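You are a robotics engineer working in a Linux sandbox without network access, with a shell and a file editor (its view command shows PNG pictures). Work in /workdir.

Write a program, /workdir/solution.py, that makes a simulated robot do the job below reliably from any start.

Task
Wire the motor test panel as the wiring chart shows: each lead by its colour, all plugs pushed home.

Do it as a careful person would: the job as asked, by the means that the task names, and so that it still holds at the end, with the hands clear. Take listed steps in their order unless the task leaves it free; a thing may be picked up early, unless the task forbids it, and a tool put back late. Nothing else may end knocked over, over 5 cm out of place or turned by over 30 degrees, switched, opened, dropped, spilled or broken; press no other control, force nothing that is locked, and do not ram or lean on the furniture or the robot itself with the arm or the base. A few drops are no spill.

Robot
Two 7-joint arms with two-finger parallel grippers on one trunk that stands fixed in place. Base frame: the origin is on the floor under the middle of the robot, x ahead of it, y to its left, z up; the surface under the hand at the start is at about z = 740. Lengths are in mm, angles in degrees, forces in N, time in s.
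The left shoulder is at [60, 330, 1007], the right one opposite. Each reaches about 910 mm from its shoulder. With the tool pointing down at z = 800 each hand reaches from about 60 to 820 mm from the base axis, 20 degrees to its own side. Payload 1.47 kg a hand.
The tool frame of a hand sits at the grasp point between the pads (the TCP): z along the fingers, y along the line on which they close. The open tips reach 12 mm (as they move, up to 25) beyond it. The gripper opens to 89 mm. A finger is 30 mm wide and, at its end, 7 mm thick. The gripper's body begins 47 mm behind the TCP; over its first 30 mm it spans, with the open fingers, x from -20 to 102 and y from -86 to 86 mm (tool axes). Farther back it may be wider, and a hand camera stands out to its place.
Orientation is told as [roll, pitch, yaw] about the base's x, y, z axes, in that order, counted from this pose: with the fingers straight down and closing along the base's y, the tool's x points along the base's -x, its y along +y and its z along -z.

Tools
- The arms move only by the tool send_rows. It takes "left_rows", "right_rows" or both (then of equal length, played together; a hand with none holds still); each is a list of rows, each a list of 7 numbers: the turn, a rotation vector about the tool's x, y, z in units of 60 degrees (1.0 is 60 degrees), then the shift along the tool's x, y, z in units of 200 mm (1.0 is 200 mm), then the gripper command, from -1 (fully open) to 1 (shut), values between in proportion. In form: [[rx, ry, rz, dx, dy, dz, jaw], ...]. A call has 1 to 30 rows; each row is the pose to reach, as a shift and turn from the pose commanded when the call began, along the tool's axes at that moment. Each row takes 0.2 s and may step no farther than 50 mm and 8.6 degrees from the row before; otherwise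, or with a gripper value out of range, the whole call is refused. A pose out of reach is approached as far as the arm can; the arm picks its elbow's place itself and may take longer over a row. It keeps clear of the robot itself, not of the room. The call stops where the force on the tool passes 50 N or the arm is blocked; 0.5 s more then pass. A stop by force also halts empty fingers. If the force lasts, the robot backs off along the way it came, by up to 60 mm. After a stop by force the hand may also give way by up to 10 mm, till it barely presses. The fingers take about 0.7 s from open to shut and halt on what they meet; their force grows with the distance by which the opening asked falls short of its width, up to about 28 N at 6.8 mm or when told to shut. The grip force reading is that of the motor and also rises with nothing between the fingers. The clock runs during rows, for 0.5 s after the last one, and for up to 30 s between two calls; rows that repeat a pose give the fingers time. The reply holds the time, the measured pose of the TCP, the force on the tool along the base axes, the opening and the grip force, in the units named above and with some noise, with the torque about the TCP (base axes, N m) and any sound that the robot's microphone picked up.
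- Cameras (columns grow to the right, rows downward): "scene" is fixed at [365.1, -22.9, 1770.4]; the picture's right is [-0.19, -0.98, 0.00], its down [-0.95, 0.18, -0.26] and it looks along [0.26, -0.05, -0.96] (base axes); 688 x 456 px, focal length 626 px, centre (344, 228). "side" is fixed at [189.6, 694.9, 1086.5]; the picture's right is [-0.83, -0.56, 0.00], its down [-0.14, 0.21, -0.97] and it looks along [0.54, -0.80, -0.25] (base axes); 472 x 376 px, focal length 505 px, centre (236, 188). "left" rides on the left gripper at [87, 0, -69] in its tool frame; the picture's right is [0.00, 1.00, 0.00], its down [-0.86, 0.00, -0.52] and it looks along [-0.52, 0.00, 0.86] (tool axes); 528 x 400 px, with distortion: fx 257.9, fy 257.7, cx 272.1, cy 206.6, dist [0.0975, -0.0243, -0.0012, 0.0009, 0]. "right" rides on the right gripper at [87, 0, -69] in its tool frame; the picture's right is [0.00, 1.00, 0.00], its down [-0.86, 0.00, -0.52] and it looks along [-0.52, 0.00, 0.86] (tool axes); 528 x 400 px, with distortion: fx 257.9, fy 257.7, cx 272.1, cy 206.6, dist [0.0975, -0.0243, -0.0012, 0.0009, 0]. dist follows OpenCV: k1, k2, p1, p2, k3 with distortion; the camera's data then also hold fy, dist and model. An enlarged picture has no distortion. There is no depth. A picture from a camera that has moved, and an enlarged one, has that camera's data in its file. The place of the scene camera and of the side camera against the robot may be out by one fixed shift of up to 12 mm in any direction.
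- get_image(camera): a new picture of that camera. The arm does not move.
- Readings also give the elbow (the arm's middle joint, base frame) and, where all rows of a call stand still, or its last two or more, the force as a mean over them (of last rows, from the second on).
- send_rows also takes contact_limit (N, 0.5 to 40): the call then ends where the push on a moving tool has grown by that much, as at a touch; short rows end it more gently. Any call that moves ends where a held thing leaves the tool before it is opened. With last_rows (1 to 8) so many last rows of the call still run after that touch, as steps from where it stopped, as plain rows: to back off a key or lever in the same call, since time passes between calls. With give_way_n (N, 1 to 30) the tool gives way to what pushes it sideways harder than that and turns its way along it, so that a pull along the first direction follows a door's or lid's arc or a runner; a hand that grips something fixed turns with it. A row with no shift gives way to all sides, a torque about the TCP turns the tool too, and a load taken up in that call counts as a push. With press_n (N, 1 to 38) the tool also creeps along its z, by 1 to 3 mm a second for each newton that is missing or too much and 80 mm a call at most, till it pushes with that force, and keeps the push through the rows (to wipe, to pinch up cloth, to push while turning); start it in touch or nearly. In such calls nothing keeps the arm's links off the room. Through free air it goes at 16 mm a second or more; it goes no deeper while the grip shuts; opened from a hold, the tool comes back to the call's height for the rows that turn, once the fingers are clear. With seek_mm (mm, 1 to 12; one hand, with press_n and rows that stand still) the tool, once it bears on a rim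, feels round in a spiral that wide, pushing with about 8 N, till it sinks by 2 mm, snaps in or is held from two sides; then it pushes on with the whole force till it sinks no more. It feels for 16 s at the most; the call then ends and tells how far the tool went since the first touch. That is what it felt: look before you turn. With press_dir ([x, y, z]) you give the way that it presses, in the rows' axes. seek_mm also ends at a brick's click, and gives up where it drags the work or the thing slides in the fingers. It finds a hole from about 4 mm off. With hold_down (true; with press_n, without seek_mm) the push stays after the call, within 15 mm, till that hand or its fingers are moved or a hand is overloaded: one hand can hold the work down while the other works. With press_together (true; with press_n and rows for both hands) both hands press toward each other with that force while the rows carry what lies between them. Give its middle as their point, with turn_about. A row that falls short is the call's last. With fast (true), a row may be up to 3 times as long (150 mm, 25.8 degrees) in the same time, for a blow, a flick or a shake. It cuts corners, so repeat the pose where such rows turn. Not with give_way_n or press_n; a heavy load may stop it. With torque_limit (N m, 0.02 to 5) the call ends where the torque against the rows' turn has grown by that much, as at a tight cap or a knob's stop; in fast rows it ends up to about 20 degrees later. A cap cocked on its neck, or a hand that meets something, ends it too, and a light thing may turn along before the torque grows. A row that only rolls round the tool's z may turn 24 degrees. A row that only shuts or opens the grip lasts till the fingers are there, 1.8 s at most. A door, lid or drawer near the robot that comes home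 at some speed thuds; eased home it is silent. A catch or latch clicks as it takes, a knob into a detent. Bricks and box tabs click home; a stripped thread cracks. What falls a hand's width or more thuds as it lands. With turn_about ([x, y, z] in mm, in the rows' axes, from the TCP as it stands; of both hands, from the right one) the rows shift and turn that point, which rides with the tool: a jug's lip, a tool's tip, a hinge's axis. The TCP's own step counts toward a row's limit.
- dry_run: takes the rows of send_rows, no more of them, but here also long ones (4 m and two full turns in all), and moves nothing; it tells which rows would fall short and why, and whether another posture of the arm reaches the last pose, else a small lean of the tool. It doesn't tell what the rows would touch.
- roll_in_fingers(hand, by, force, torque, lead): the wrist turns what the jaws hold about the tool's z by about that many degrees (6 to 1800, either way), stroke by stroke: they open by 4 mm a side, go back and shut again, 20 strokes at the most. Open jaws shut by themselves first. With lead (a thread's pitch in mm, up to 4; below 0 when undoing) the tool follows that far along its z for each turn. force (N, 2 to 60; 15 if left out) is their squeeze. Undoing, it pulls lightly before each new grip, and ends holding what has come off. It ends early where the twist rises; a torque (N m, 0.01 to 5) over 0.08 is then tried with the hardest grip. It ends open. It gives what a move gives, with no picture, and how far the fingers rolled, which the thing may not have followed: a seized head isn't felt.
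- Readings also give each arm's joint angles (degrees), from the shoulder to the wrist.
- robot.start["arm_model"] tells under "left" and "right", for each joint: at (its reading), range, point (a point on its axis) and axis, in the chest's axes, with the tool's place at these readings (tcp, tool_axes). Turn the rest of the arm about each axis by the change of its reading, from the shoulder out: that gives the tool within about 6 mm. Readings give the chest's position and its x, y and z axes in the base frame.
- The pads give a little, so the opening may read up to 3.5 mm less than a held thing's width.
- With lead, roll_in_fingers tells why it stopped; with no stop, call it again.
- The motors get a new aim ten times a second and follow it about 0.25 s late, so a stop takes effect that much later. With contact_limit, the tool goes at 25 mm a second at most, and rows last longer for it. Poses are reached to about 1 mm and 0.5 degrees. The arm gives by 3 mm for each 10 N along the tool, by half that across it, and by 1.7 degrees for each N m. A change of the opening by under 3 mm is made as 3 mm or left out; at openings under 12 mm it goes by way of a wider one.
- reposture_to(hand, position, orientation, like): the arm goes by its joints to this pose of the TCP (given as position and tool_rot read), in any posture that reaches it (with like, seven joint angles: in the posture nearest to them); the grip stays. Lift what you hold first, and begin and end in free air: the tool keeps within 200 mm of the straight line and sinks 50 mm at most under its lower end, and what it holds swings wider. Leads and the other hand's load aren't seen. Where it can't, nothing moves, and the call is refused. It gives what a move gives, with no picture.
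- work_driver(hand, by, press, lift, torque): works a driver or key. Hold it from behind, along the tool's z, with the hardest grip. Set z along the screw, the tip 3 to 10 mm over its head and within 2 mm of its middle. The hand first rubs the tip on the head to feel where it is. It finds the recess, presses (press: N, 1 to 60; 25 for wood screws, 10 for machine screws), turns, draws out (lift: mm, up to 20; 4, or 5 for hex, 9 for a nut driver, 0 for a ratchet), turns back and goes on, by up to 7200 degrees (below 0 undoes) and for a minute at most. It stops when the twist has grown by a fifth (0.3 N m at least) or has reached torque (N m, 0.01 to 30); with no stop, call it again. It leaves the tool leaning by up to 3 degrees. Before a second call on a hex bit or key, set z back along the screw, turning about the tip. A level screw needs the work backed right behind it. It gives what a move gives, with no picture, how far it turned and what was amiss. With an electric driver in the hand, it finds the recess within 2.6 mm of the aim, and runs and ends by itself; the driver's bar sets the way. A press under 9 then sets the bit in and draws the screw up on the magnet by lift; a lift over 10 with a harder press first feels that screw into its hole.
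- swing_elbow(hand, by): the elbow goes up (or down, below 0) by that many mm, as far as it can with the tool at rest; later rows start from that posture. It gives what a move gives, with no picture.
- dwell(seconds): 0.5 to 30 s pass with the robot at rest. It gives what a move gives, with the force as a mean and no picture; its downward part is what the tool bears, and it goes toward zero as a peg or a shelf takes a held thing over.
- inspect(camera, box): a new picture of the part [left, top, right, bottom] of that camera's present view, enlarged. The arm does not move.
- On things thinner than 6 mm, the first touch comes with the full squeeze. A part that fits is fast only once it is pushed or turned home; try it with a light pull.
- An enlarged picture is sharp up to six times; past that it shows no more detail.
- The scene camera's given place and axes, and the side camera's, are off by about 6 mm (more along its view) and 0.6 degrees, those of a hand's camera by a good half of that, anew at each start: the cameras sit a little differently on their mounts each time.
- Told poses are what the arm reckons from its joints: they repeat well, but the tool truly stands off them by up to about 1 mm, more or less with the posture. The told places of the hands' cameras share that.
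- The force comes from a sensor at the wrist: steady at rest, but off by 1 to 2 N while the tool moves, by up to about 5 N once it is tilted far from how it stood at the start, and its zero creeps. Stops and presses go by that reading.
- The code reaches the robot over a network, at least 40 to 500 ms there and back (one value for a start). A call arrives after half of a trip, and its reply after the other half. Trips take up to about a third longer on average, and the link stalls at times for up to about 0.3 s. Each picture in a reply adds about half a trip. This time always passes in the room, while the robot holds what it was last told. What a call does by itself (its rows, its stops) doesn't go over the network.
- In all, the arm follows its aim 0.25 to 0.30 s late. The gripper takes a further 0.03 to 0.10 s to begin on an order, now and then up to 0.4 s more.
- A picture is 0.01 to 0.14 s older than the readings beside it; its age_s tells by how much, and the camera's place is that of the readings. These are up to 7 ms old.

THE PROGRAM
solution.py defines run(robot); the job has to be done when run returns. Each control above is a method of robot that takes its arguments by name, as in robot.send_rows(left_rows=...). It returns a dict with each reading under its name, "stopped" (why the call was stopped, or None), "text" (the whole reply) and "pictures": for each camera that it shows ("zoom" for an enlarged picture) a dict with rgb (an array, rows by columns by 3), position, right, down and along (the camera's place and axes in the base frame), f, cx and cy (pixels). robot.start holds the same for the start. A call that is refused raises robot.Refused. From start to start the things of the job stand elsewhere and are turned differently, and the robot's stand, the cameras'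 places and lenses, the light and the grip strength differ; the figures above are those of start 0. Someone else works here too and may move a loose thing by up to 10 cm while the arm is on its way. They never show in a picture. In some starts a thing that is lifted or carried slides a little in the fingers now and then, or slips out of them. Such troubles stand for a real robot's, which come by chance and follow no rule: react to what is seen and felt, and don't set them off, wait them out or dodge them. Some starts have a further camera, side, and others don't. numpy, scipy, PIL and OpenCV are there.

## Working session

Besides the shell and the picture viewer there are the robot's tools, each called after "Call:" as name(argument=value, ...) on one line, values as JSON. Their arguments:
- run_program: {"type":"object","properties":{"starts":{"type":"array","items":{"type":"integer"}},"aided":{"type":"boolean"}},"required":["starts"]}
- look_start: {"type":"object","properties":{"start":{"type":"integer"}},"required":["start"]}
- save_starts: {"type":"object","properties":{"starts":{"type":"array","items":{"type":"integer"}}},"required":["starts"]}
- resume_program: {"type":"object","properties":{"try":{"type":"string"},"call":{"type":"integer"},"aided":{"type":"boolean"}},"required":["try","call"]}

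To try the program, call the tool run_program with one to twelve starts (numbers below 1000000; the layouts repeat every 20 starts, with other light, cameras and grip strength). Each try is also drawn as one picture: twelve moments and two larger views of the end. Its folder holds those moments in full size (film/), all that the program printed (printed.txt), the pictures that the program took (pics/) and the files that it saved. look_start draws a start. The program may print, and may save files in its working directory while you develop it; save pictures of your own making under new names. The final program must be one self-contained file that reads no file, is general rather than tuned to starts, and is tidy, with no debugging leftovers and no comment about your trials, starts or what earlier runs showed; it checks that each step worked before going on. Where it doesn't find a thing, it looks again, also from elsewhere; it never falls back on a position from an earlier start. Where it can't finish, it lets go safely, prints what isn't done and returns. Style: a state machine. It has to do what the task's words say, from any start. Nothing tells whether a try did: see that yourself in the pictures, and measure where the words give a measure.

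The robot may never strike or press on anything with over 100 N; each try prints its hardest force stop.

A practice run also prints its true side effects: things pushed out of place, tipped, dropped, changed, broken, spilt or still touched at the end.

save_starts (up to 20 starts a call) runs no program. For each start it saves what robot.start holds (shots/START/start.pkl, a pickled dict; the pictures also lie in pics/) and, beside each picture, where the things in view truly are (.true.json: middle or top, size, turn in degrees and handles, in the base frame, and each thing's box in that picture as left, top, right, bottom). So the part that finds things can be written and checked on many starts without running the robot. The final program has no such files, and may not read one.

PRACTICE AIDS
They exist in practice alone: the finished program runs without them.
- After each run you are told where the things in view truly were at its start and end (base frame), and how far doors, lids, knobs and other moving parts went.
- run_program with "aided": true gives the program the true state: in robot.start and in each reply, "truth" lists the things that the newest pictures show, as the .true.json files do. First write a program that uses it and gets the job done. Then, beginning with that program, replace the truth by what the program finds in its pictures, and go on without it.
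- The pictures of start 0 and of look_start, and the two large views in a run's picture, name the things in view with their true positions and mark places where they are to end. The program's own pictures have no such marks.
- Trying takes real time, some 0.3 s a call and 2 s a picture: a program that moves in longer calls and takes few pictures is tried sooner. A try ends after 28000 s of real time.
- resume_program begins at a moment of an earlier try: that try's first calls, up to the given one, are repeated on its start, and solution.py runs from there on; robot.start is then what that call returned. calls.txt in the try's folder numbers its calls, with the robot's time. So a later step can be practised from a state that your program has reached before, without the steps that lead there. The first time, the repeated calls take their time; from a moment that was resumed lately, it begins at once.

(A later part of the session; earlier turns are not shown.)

```bash
cd /workdir && wc -l src/*.py && cat mk.sh && cat src/a_head.py src/b_motion.py
```

```text
   119 src/a_head.py
   506 src/b_motion.py
    84 src/c_view.py
    37 src/d_panel.py
    94 src/dev.py
    92 src/e_survey.py
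   256 src/f_plugs.py
   466 src/g_plan.py
   790 src/h_job.py
    13 src/x_arm.py
    25 src/x_collect.py
    27 src/x_seat.py
    18 src/x_settle.py
  2527 total
cd /workdir; cat src/[a-c]_*.py src/d_*.py src/[e-w]_*.py src/dev.py > solution.py; python3 -c "import solution"
"""Wire the motor test panel as its chart shows.

A state machine.  The hand cameras find the panel and the plugs.  A lying plug is taken with
a leaning hand, so that it stands upright once the hand has swung over; a plug that can't be
taken like that is first laid out on the free bench.  Each plug is then felt into its socket
and pushed till it snaps home.  Lengths are in mm, forces in N, angles in degrees (joint
angles in radians).
"""
from dataclasses import dataclass, field, replace
from enum import Enum, auto

import cv2
import numpy as np
from scipy.optimize import least_squares
from scipy.spatial.transform import Rotation

# The chart: each lead's two sockets.
WIRING = {
    "red": ("SUPPLY OUT", "FUSE IN"),
    "black": ("SUPPLY IN", "MOTOR OUT"),
    "blue": ("METER IN", "LAMP OUT"),
    "yellow": ("LAMP IN", "FUSE OUT"),
    "green": ("METER OUT", "MOTOR IN"),
}

# The panel, in its own frame: x to the back, y to the left, z = 0 on top of the sockets.
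MODULES = {"LAMP": (71.5, 94.0), "SUPPLY": (71.5, 0.0), "METER": (71.5, -94.0),
           "MOTOR": (-28.5, 50.0), "FUSE": (-28.5, -50.0)}
SOCKETS = {f"{name} {pole}": np.array([x - 21.5, y + dy, 0.0])
           for name, (x, y) in MODULES.items() for pole, dy in (("IN", 21.0), ("OUT", -21.0))}
MODULE_HALF, COLLAR_R, COLLAR_H = 42.0, 7.0, 3.0
BOARD_X, BOARD_Y, BOARD_TOP, BENCH_TOP = (-86.0, 126.0), 148.0, -33.0, -45.0
KNOBS = {"LAMP": (12.0, 24.0), "MOTOR": (4.0, 14.0), "FUSE": (10.0, 11.0)}  # radius, top

# The part of the bench that the arms keep to, in the panel's frame.
FRONT_EDGE, RIGHT_WALL, LEFT_CLUTTER = -340.0, -550.0, 410.0

# A lead; stations along a plug are counted from the tip of its pin.
PIN_END, MIDDLE, BODY_END, PLUG_END = 15.5, 29.5, 43.5, 53.5
PIN_R, BODY_R, CORD_R, CORD_LENGTH = 2.0, 6.0, 2.0, 350.0

# The hand, in the tool frame.
PAD_HALF, PAD_TIP, FULL_GAP = 16.0, 24.7, 88.8
CAMERA_AT = np.array([87.0, 0.0, -69.0])
CAMERA_TILT = 31.0

UP = np.array([0.0, 0.0, 1.0])
HAND_DOWN = np.diag([-1.0, 1.0, -1.0])


def unit(v):
    return v / np.linalg.norm(v, axis=-1, keepdims=True)


def level(heading):
    """The level unit vector with this heading."""
    a = np.radians(heading)
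    return np.stack([np.cos(a), np.sin(a), np.zeros_like(a)], -1)


def heading_of(v):
    return float(np.degrees(np.arctan2(v[1], v[0])))


def wrap(angle):
    return (angle + 180.0) % 360.0 - 180.0


def tool_axes(heading, tilt):
    """Tool axes with the camera's side to this heading and the fingers tilted that way."""
    heading, tilt = np.broadcast_arrays(np.asarray(heading, float), np.radians(tilt))
    out, sin, cos = level(heading), np.sin(tilt)[..., None], np.cos(tilt)[..., None]
    x, z = out * cos + UP * sin, out * sin - UP * cos
    return np.stack([x, np.cross(z, x), z], -1)


def turn(vector):
    """The rotation matrix of a rotation vector in degrees."""
    return Rotation.from_rotvec(vector, degrees=True).as_matrix()


def turn_vector(R):
    """The rotation vectors, in radians, of many rotation matrices."""
    sine = (R[:, [2, 0, 1], [1, 2, 0]] - R[:, [1, 2, 0], [2, 0, 1]]) / 2
    size = np.linalg.norm(sine, axis=1) + 1e-12
    return sine * (np.arctan2(size, (np.trace(R, axis1=1, axis2=2) - 1) / 2) / size)[:, None]


def floats(values):
    return [float(v) for v in values]


class Panel:
    """Where the panel stands."""

    def __init__(self, x, y, z, yaw):
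        self.pose = np.array([x, y, z, yaw], float)
        self.origin, self.axes = self.pose[:3], turn([0, 0, yaw])
        self.bench = z + BENCH_TOP

    def to_base(self, points):
        return np.asarray(points, float) @ self.axes.T + self.origin

    def to_own(self, points):
        return (points - self.origin) @ self.axes

    def socket(self, name):
        return self.to_base(SOCKETS[name])

    def top_at(self, point):
        """The height of the surface under a point: a module, the board or the bench."""
        x, y, _ = self.to_own(point)
        if any(max(abs(x - mx), abs(y - my)) < MODULE_HALF for mx, my in MODULES.values()):
            return self.origin[2] - COLLAR_H
        if BOARD_X[0] < x < BOARD_X[1] and abs(y) < BOARD_Y:
            return self.origin[2] + BOARD_TOP
        return self.bench


# ---------------------------------------------------------------- arms and obstacles

# How far the cords' arches stand out from the plugs' own room: most of them, and all.
LOW_ARCHES, HIGH_ARCHES = 30.0, 75.0

# The stages of drawing a hand back, each with its choices, the best first: how far along the
# fingers, up and toward the shoulder, and what share of the turn that brings the fingers upright.
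WITHDRAWAL = [[(25, 0, 0, 0), (14, 4, 0, 0), (0, 15, 0, 0)],
              [(45, 70, 0, 0.3), (45, 70, 0, 0), (25, 70, 0, 0.5), (0, 80, 0, 0.5),
               (60, 30, 0, 0), (0, 80, 0, 0)],
              [(20, 80, 0, 1), (50, 60, 0, 0.6), (0, 90, 0, 1), (0, 90, 60, 0.6), (0, 80, 90, 0),
               (80, 30, 0, 0.3), (0, 90, 0, 0)]]


class Chain:
    """The kinematics of one arm, for many postures at once."""

    def __init__(self, start, side):
        model = start["arm_model"][side]
        chest, origin = np.array(start["chest axes"]).T, np.array(start["chest position"])
        self.zero = np.radians(model["at"])
        self.low, self.high = np.radians(model["range"]).T
        self.points = np.array(model["point"]) @ chest.T + origin
        self.axes = unit(np.array(model["axis"]) @ chest.T)
        self.tcp = chest @ model["tcp"] + origin
        self.tool = Rotation.from_matrix(chest @ np.array(model["tool_axes"]).T).as_matrix()
        self.skew = np.array([np.cross(np.eye(3), axis) for axis in self.axes])
        self.mirror = np.sign(self.axes[4] @ (self.points[5] - self.points[3]))
        self.wall = -np.inf  # the y of the wall to the right, once it is known

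    def forward(self, q):
        """TCP, tool axes, joint places and joint axes of the postures q."""
        change = np.atleast_2d(q) - self.zero
        n = len(change)
        R, shift = np.tile(np.eye(3), (n, 1, 1)), np.zeros((n, 3))
        places, axes = np.empty((n, 7, 3)), np.empty((n, 7, 3))
        for j, K in enumerate(self.skew):
            places[:, j], axes[:, j] = R @ self.points[j] + shift, R @ self.axes[j]
            angle = change[:, j, None, None]
            R = R @ (np.eye(3) + np.sin(angle) * K + (1 - np.cos(angle)) * (K @ K))
            shift = places[:, j] - R @ self.points[j]
        return R @ self.tcp + shift, R @ self.tool, places, axes

    def solve(self, p, R, q, rounds=40, ease=0.0):
        """Postures near q for the poses p, R, and which of them get there.

        With ease, the spare joint motion lifts the elbow, draws it off the wall and leaves
        the joints' ends; without, this is how the arm itself follows a straight move."""
        q = np.array(np.atleast_2d(q), float)
        low, high, loose = self.low + 0.1, self.high - 0.1, np.ones(q.shape, bool)
        for k in range(rounds + 1):
            tcp, tool, places, axes = self.forward(q)
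            miss = np.hstack([(p - tcp) / 300, turn_vector(R @ tool.transpose(0, 2, 1))])
            if k == rounds:
                return q, np.linalg.norm(miss, axis=1) < 3e-3
            J = np.concatenate([np.cross(axes, tcp[:, None] - places) / 300, axes], 2)
            J *= loose[..., None]
            wish = np.zeros_like(q)
            if ease and k < rounds - 2:
                wish = np.maximum(0, low + 0.6 - q) - np.maximum(0, q - high + 0.6)
                housing = places[:, 3] - 72 * self.mirror * axes[:, 3]
                sway = np.cross(axes[:, :3], housing[:, None] - places[:, :3]) / 300
                sag = np.clip((places[:, 0, 2] + 200 - places[:, 3, 2]) / 300, 0, 1)
                crowded = np.clip((self.wall + 135 - housing[:, 1]) / 70, 0, 1)
                wish[:, :3] += sway[..., 2] * sag[:, None] + sway[..., 1] * crowded[:, None]
                wish *= ease
            rest = miss - np.einsum("nji,nj->ni", J, wish)
            gain = np.linalg.solve(J.transpose(0, 2, 1) @ J + 5e-4 * np.eye(6), rest[..., None])
            step = wish + (J @ gain)[..., 0]
            step *= np.minimum(1, 0.4 / (np.abs(step).max(1) + 1e-9))[:, None]
            loose = (q + step >= low) & (q + step <= high)
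            q = np.clip(q + step, low, high)

    def strain(self, q):
        """How awkward postures are: joints near their ends, a low or inward elbow, a stretch."""
        q = np.atleast_2d(q)
        places = self.forward(q)[2]
        room = np.degrees(np.minimum(q - self.low, self.high - q))
        shoulder, elbow, wrist = places[:, 0], places[:, 3], places[:, 5]
        return ((np.maximum(0, 28 - room) / 12) ** 2).sum(1) \
            + (np.maximum(0, shoulder[:, 2] + 140 - elbow[:, 2]) / 90) ** 2 \
            + (np.maximum(0, 190 - np.hypot(elbow[:, 1], np.maximum(elbow[:, 0], 0))) / 50) ** 2 \
            + (np.maximum(0, np.linalg.norm(wrist - shoulder, axis=1) - 620) / 15) ** 2

    def balls(self, places, axes):
        """Balls that cover the arm between shoulder and wrist: their places and radii."""
        shoulder, top, elbow, wrist = places[:, [0, 2, 3, 5]].transpose(1, 0, 2)
        hinge, fore, bend = self.mirror * axes[:, 3:6].transpose(1, 0, 2)
        points = [0.2 * shoulder + 0.8 * top, elbow, elbow - 72 * hinge,
                  wrist - 262 * fore - 55 * hinge, wrist - 175 * fore - 10 * hinge,
                  wrist - 95 * fore - 36 * bend, wrist - 52 * bend, wrist]
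        return np.stack(points, 1), np.array([60.0, 56, 52, 52, 55, 58, 50, 55])


def finger_balls(gap):
    """Small balls along the rims of the finger tips: x, y, z and radius in the tool frame."""
    tip = PAD_TIP - 13.0 * (gap / FULL_GAP) ** 3
    rim = [(x, tip - 3.5) for x in (-12.5, -6, 0, 6, 12.5)]
    rim += [(x, tip - back) for x in (-12.5, 12.5) for back in (11, 20, 32)]
    balls = [(x, s * (gap / 2 + 3.5), z, 3.5) for x, z in rim for s in (-1, 1)]
    balls += [(0, s * (gap / 2 + 6.5), tip - back, 7.5) for back in (21, 34) for s in (-1, 1)]
    return np.array(balls)


def body_balls(gap):
    """Balls that cover the gripper's body, its linkage, its camera and the flange."""
    paired = [(0, gap / 2 + 14, -26, 15), (0, 47 + gap / 3, -58, 13), (0, 26, -70, 29),
              (0, 22, -105, 34), (0, 14, -140, 40), (-45, 9, -96, 17), (-45, 9, -117, 17)]
    single = [(93, 0, -86, 20), (70, 0, -105, 8), (50, 0, -118, 8),
              (0, 0, -180, 41), (0, 0, -220, 41), (0, 0, -255, 43)]
    return np.array([(x, s * y, z, r) for x, y, z, r in paired for s in (-1, 1)] + single, float)


def box_distance(points, boxes):
    """The distance from points to the nearest of some boxes (low corner, high corner)."""
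    best = np.full(points.shape[:-1], np.inf)
    for low, high in boxes:
        out = np.maximum(np.asarray(low) - points, points - np.asarray(high))
        inside = np.minimum(out.max(-1), 0)
        best = np.minimum(best, np.sqrt((np.maximum(out, 0) ** 2).sum(-1)) + inside)
    return best


class Room:
    """What the arms have to keep clear of."""

    def __init__(self, panel, filled=()):
        self.panel, self.filled = panel, list(filled)
        h = MODULE_HALF
        self.low = [((BOARD_X[0], -BOARD_Y, -99), (BOARD_X[1], BOARD_Y, BOARD_TOP))]
        self.low += [((x - h, y - h, -99), (x + h, y + h, -COLLAR_H)) for x, y in MODULES.values()]
        for name, (r, top) in KNOBS.items():
            x, y = MODULES[name]
            self.low.append(((x + 23 - r, y - r, -9), (x + 23 + r, y + r, top)))
        self.cords = []
        for name in self.filled:
            at = SOCKETS[name]
            self.low.append((at - [7, 7, 5], at + [7, 7, PLUG_END - PIN_END + 6]))
            self.cords.append((at - [35, 35, 0], at + [35, 35, 80]))
        self.tall = [((-2000, -2000, -999), (2000, RIGHT_WALL, 2000)),
                     ((-150, LEFT_CLUTTER, -99), (40, 2000, BENCH_TOP + 45)),
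                     ((-200, LEFT_CLUTTER + 140, -99), (40, 2000, BENCH_TOP + 260)),
                     ((40, LEFT_CLUTTER + 20, -99), (2000, 2000, BENCH_TOP + 340))]

    def distance(self, points):
        """From points in the base frame to everything solid but the bench top."""
        own = self.panel.to_own(points)
        x, y, z = own[..., 0], own[..., 1], own[..., 2] - BENCH_TOP
        chart = np.maximum.reduce([0.906 * (BOARD_X[1] - x) + 0.423 * z, z - 290,
                                   -270 - y, y - 370])
        best = np.minimum(chart, box_distance(own, self.tall))
        near = (z < 190) & (np.abs(x) < 230) & (np.abs(y) < 260)
        best[near] = np.minimum(best[near], box_distance(own[near], self.low))
        return best

    def ball_room(self, p, R, balls, bench=True):
        """The least clearance of balls that ride with tools at the poses p, R."""
        points = p[:, None] + balls[:, :3] @ R.transpose(0, 2, 1)
        gaps = self.distance(points)
        if bench:
            gaps = np.minimum(gaps, points[..., 2] - self.panel.bench)
        return (gaps - balls[:, 3]).min(1)

    def among_cords(self, p, R, balls, arches=0.0):
        """How deep such balls reach in among the cords that arch over the plugs."""
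        if not self.cords:
            return np.zeros(len(p))
        points = self.panel.to_own(p[:, None] + balls[:, :3] @ R.transpose(0, 2, 1))
        return np.maximum(0, balls[:, 3] + arches - box_distance(points, self.cords)).max(1)

    def over_cords(self, p, R, balls):
        """The nearest places, up and back from the poses p, R, that are clear of all cords."""
        p, way = p.copy(), unit(UP - R[..., 2])
        for _ in range(3):
            depth = self.among_cords(p, R, balls, HIGH_ARCHES)
            p += way * np.where(depth > 0, depth + 10, 0)[:, None]
        return p


class Arm:
    """One arm of the robot: its readings, its moves and the planning of its postures."""

    def __init__(self, link, side):
        self.link, self.side = link, side
        self.sign = 1 if side == "left" else -1
        self.chain = Chain(link.last, side)
        self.random = np.random.default_rng(1)
        self.jaw, self.other, self.home = -1.0, None, None
        self.room = None  # what its straight moves keep clear of, once that is known
        self.mount = np.zeros(6)  # how the camera sits off its told place: shift, turn

    # Readings

    def read(self, name):
        return np.array(self.link.last[f"{self.side}_{name}"], float)

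    @property
    def pose(self):
        rot = Rotation.from_euler("xyz", self.read("tool_rot"), degrees=True).as_matrix()
< truncated lines 335-361 >
... n / 200, self.jaw]) for k in range(1, n + 1)]
        reply = self.link.call("send_rows", **{f"{self.side}_rows": rows + rows[-1:] * rest},
                               **options)
        return not reply["stopped"]

    def move(self, p, R=None, **options):
        """Go straight to a pose; True if not stopped."""
        here, axes = self.pose
        spin = np.zeros(3) if R is None else \
            Rotation.from_matrix(R @ axes.T).as_rotvec(degrees=True)
        return self.shift(p - here, spin, **options)

    def trace(self, places, axes, **options):
        """Go through some poses in one call; True if not stopped."""
        here, start = self.pose
        rows, p, R = [], here, start
        for goal, goal_axes in zip(places, axes):
            spin = Rotation.from_matrix(goal_axes @ R.T).as_rotvec(degrees=True)
            n = int(np.ceil(max(np.linalg.norm(goal - p) / 40, np.linalg.norm(spin) / 8, 1)))
            for share in np.arange(1, n + 1) / n:
                turned = Rotation.from_matrix(start.T @ turn(spin * share) @ R)
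                rows.append(floats([*turned.as_rotvec(degrees=True) / 60,
                                    *(p + (goal - p) * share - here) @ start / 200, self.jaw]))
            p, R = goal, goal_axes
        reply = self.link.call("send_rows", **{f"{self.side}_rows": rows[:30]}, **options)
        return not reply["stopped"]

    def set_gap(self, gap):
        self.jaw = float(np.clip(1 - 2 * gap / FULL_GAP, -1, 1))
        self.shift(np.zeros(3), rest=1)

    def repose(self, q, p=None, R=None):
        """Go by the joints to the posture q (to the pose p, R, if given)."""
        if p is None:
            p, R = (part[0] for part in self.chain.forward(q)[:2])
        angles = Rotation.from_matrix(R @ HAND_DOWN).as_euler("xyz", degrees=True)
        try:
            reply = self.link.call("reposture_to", hand=self.side, position=floats(p),
                                   orientation=floats(angles), like=floats(np.degrees(q)))
        except self.link.robot.Refused:
            return False
        return not reply["stopped"] and np.linalg.norm(self.pose[0] - p) < 10

    def line_up(self, room, places, axes, goal):
        """Swing the elbow so that tracing these poses will end near the posture goal."""
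        p, R = self.pose
        for place, tool in [*zip(places[::-1], axes[::-1]), (p, R)]:
            goal, reached = self.chain.solve(place, tool, goal, 5)
        apart = np.abs(goal - self.joints).max()
        for left in range(int(np.ceil(apart / 0.3)), 0, -1) if reached[0] and apart > 0.1 else ():
            q, reached = self.chain.solve(p, R, self.joints + (goal - self.joints) / left, 5)
            clear = self.arm_room(room, np.vstack([self.joints, q]))
            if not reached[0] or np.abs(q - self.joints).max() > 0.5 \
                    or clear[1] < min(22, clear[0]) or not self.repose(q[0], p, R):
                break

    # Planning

    def foresee(self, places, axes):
        """The postures that straight moves through some poses lead to, as far as they are free."""
        (p, R), q, postures = self.pose, self.joints, []
        margin = min(22, self.arm_room(self.room, q)[0] - 2)
        for goal, goal_axes in zip(places, axes):
            spin = Rotation.from_matrix(goal_axes @ R.T).as_rotvec(degrees=True)
            n = int(np.ceil(max(np.linalg.norm(goal - p) / 18, np.linalg.norm(spin) / 5, 1)))
            for share in np.arange(1, n + 1) / n:
                q, reached = self.chain.solve(p + (goal - p) * share, turn(spin * share) @ R, q, 4)
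                if not reached[0] or self.arm_room(self.room, q)[0] < margin:
                    return np.reshape(postures, (-1, 7))
            p, R = goal, goal_axes
            postures.append(q[0])
        return np.array(postures)

    def hand(self):
        """Balls over the hand as it is open now, in the tool frame."""
        return np.vstack([body_balls(self.gap), finger_balls(self.gap)[::3]])

    def all_balls(self, q, gap):
        """Balls over the whole arm and hand in the postures q: their places and radii."""
        p, R, places, axes = self.chain.forward(q)
        hand = np.vstack([body_balls(gap), [(0, s * (gap / 2 + 6), 4, 24) for s in (-1, 1)]])
        links, radii = self.chain.balls(places, axes)
        return (np.concatenate([links, p[:, None] + hand[:, :3] @ R.transpose(0, 2, 1)], 1),
                np.concatenate([radii, hand[:, 3]]))

    def arm_room(self, room, q, parked=False):
        """Clearance of the arm from the room, and of arm and hand from the rest of the robot.

        With parked, the other arm is taken to have made way."""
        points, radii = self.all_balls(q, 40.0)
        links = points[:, :8]
        gaps = np.minimum(room.distance(links), links[..., 2] - room.panel.bench) - radii[:8]
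        known = parked and self.other.home is not None
        theirs, their_radii = self.other.all_balls(self.other.home if known else self.other.joints,
                                                   self.other.gap)
        solid, solid_radii = list(theirs[0, ::2]), list(their_radii[::2] + 15)
        for arm in (self, self.other):
            solid += [arm.chain.points[0] - [0, 0, down] for down in (0, 110, 220)]
            solid_radii += [75.0] * 3
        apart = np.linalg.norm(points[:, 2::2, None] - np.array(solid), axis=-1) \
            - radii[2::2, None] - np.array(solid_radii)
        return np.minimum(gaps.min(1), apart.min((1, 2)) - 15)

    def postures(self, room, p, R, seeds=40, parked=False):
        """Free postures for the poses p, R: which pose each is for, the posture, its cost."""
        p, R = np.reshape(p, (-1, 3)), np.reshape(R, (-1, 3, 3))
        which = np.repeat(np.arange(len(p)), seeds)
        q = self.random.uniform(self.chain.low, self.chain.high, (len(which), 7))
        near = np.arange(len(q)) % 3 == 0
        q[near] = self.joints + self.random.normal(0, 0.4, (near.sum(), 7))
        q[::seeds] = self.joints
        q, _ = self.chain.solve(p[which], R[which], q, 22)
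        q, reached = self.chain.solve(p[which], R[which], q, 14, ease=0.3)
        which, q = which[reached], q[reached]
        if not len(q):
            return which, q, np.zeros(0)
        clear = self.arm_room(room, q, parked)
        cost = self.chain.strain(q) + (np.maximum(0, 70 - clear) / 30) ** 2
        return which[clear > 30], q[clear > 30], cost[clear > 30]

    def way_costs(self, room, starts, ends):
        """The costs of going straight by the joints; infinite where that isn't free."""
        starts, ends = np.broadcast_arrays(np.atleast_2d(starts), np.atleast_2d(ends))
        n = int(np.clip(np.abs(ends - starts).max() / 0.12, 6, 30))
        q = starts[:, None] + np.linspace(0, 1, n)[:, None] * (ends - starts)[:, None]
        q = q.reshape(-1, 7)
        p, R = self.chain.forward(q)[:2]
        hand = self.hand()
        cost = np.abs(ends - starts).max(1) * 0.6 + np.linalg.norm(ends - starts, axis=1) * 0.3 \
            + room.among_cords(p, R, hand, HIGH_ARCHES).reshape(-1, n).max(1) / 10
        for clear, margin, slack in ((room.ball_room(p, R, hand), 40, 4),
                                     (self.arm_room(room, q), 22, 0.1)):
            clear = clear.reshape(-1, n)
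            cost[clear.min(1) < np.minimum(margin, clear[:, [0, -1]].min(1) - slack)] = np.inf
        return cost

    def route(self, room, goals, costs):
        """The best of some goal postures (its index) and the postures on the way there."""
        here = self.joints
        order = np.argsort(costs + 0.6 * np.abs(goals - here).max(1))[:14]
        total = costs[order] + self.way_costs(room, here, goals[order])
        least = (costs[order] + 1.2 * np.abs(goals[order] - here).max(1)).min()
        best, answer = total.min(), (order[total.argmin()], [goals[order[total.argmin()]]])
        for attempt, k in enumerate(np.resize(order[:4], 10)):
            if best < least + 1.5 or (np.isfinite(best) and attempt >= 4):
                break
            share = self.random.uniform(0, 1, (90, 1))
            via = here + share * (goals[k] - here) + self.random.normal(0, 0.45, (90, 7))
            via = np.clip(via, self.chain.low + 0.15, self.chain.high - 0.15)
            p, R = self.chain.forward(via)[:2]
            via = via[(p[:, 2] > room.panel.bench + 180) & (self.arm_room(room, via) > 30)
                      & (room.ball_room(p, R, self.hand()) > 60)][:20]
            if len(via):
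                cost = costs[k] + 0.5 + self.way_costs(room, here, via) \
                    + self.way_costs(room, via, goals[k])
                if cost.min() < best:
                    best, answer = cost.min(), (k, [via[cost.argmin()], goals[k]])
        return answer if np.isfinite(best) else (None, [])

    def follow(self, way, p, R):
        """Go through postures to the pose p, R, in pieces short enough to stay on the way."""
        for k, goal in enumerate(way):
            start = self.joints
            pieces = max(1, int(np.ceil((np.abs(goal - start) / [1, 1, 1, 1, 1.3, 1.3, 2]).max())))
            for piece in range(1, pieces + 1):
                last = piece == pieces and k == len(way) - 1
                q = start + (goal - start) * piece / pieces
                if not (self.repose(q, p, R) if last else self.repose(q)):
                    return False
        return True

    def arrive(self, room, q, costs, p, R):
        """Take the empty hand to the best of the postures q, at the poses p, R; True if it does.

        It moves fast only over the cords, and feels its way among them."""
        here, axes = (part[None] for part in self.pose)
        if room.among_cords(here, axes, self.hand(), HIGH_ARCHES)[0] > 10:
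            if not self.move(room.over_cords(here, axes, self.hand())[0], contact_limit=4):
                self.withdraw()
        high = room.over_cords(p, R, self.hand())
        above, clear = self.chain.solve(high, R, q, 8)
        clear &= self.arm_room(room, above) > 25
        above[~clear], high[~clear] = q[~clear], p[~clear]
        k, way = self.route(room, above, costs + 4 * ~clear)
        if not way:
            return False
        if self.follow(way, high[k], R[k]) and (np.allclose(high[k], p[k])
                                                or self.move(p[k], R[k], contact_limit=5)):
            return True
        note("   arrive failed", self.link.last["stopped"], self.force, self.pose[0] - p[k])  # DEV
        if self.link.last["stopped"]:
            self.withdraw()
        return False

    def go(self, room, p, R, extra=0.0):
        """Take the empty hand to the best of some poses; False if none can be reached."""
        p, R = np.reshape(p, (-1, 3)), np.reshape(R, (-1, 3, 3))
        extra = np.broadcast_to(extra, len(p))
        free = np.flatnonzero(room.ball_room(p, R, self.hand()) > 25)
        for _ in range(3 if len(free) else 0):
            which, q, cost = self.postures(room, p[free], R[free], max(12, 120 // len(free)))
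            if not len(q):
                return False
            which = free[which]
            if self.arrive(room, q, cost + extra[which], p[which], R[which]):
                return True
        return False

    def reach(self, room, q, p=None, R=None):
        """Take the empty hand to a posture (at the pose p, R, if given); False if it can't."""
        p, R = self.chain.forward(q)[:2] if p is None else (p[None], R[None])
        return any(self.arrive(room, q[None], np.zeros(1), p, R) for _ in range(2))

    def withdraw(self):
        """Draw the open hand back, up and upright, so that no cord stays hanging on it."""
        for choices in WITHDRAWAL:
            p, R = self.pose
            lean = np.cross(R[:, 2], -UP)
            righting = unit(lean + 1e-9) * np.degrees(np.arctan2(np.linalg.norm(lean), -R[2, 2]))
            ways = np.array([-R[:, 2], UP, unit((self.chain.points[0] - p) * [1, 1, 0])])
            for *lengths, share in choices:
                goal, axes = p + lengths @ ways, turn(share * righting) @ R
                if self.room.ball_room(goal[None], axes[None], body_balls(self.gap))[0] > 3 \
                        and len(self.foresee([goal], [axes])):
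                    self.sidle_to(goal, axes)
                    break
            else:  # DEV
                note("   withdraw: no stage", WITHDRAWAL.index(choices))  # DEV

    def sidle_to(self, p, R):
        """Go slowly to a pose, sidling out from under cords that catch on the hand."""
        for side in (0, 0, 20, -40, 60, -80):
            if side:
                self.shift(side * R[:, 1] - 15 * R[:, 2] * [1, 1, 0], step=5, contact_limit=4)
            if self.move(p, R, step=5, contact_limit=4.5) or not self.link.last["stopped"]:
                return
            note("   withdraw snag", self.force, self.pose[0] - p); self.link.robot.get_image(camera="scene"); self.link.robot.get_image(camera=self.side)  # DEV

    def park(self, room):
        """Stand high up on the own side, out of the other arm's way."""
        if self.home is None:
            spot = self.chain.points[0] + [240, 0, 90]
            spot[1] = max(spot[1] + self.sign * 30, self.chain.wall + 170)
            headings = -self.sign * np.array([45.0, 90, 135])
            _, q, cost = self.postures(room, np.tile(spot, (3, 1)), tool_axes(headings, 0))
            if not len(q):
                return
            self.home = q[np.argmin(cost + 0.5 * np.abs(q[:, [0, 2, 4, 6]]).sum(1))]
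        for _ in range(3):
            if np.linalg.norm(self.pose[0] - self.chain.forward(self.home)[0]) < 15 \
                    or self.reach(room, self.home):
                return
            self.shift(UP * 60, contact_limit=6)

    def look_at(self, room, target, distance, headings=range(0, 360, 30), slants=(0,)):
        """Aim the camera at a point from that far; slant is the view's angle to the vertical."""
        options = np.array([(h, s) for s in slants for h in headings], float)
        R = tool_axes(options[:, 0], CAMERA_TILT - options[:, 1])
        along = R @ [-np.sin(np.radians(CAMERA_TILT)), 0, np.cos(np.radians(CAMERA_TILT))]
        p = target - along * distance - R @ CAMERA_AT
        return self.go(room, p, R, np.abs(options[:, 1] - slants[0]) / 12)


class Link:
    """The calls to the robot, and its latest readings."""

    def __init__(self, robot):
        self.robot, self.last, self.heard = robot, robot.start, ""

    def call(self, name, **arguments):
        self.last = getattr(self.robot, name)(**arguments)
        self.heard += "".join(line for line in self.last["text"].splitlines()
                              if line.startswith("heard"))
        return self.last

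    def has_heard(self, sound):
        """Whether a sound has come since it was last asked for."""
        came, self.heard = sound in self.heard, self.heard.replace(sound, "")
        return came
```

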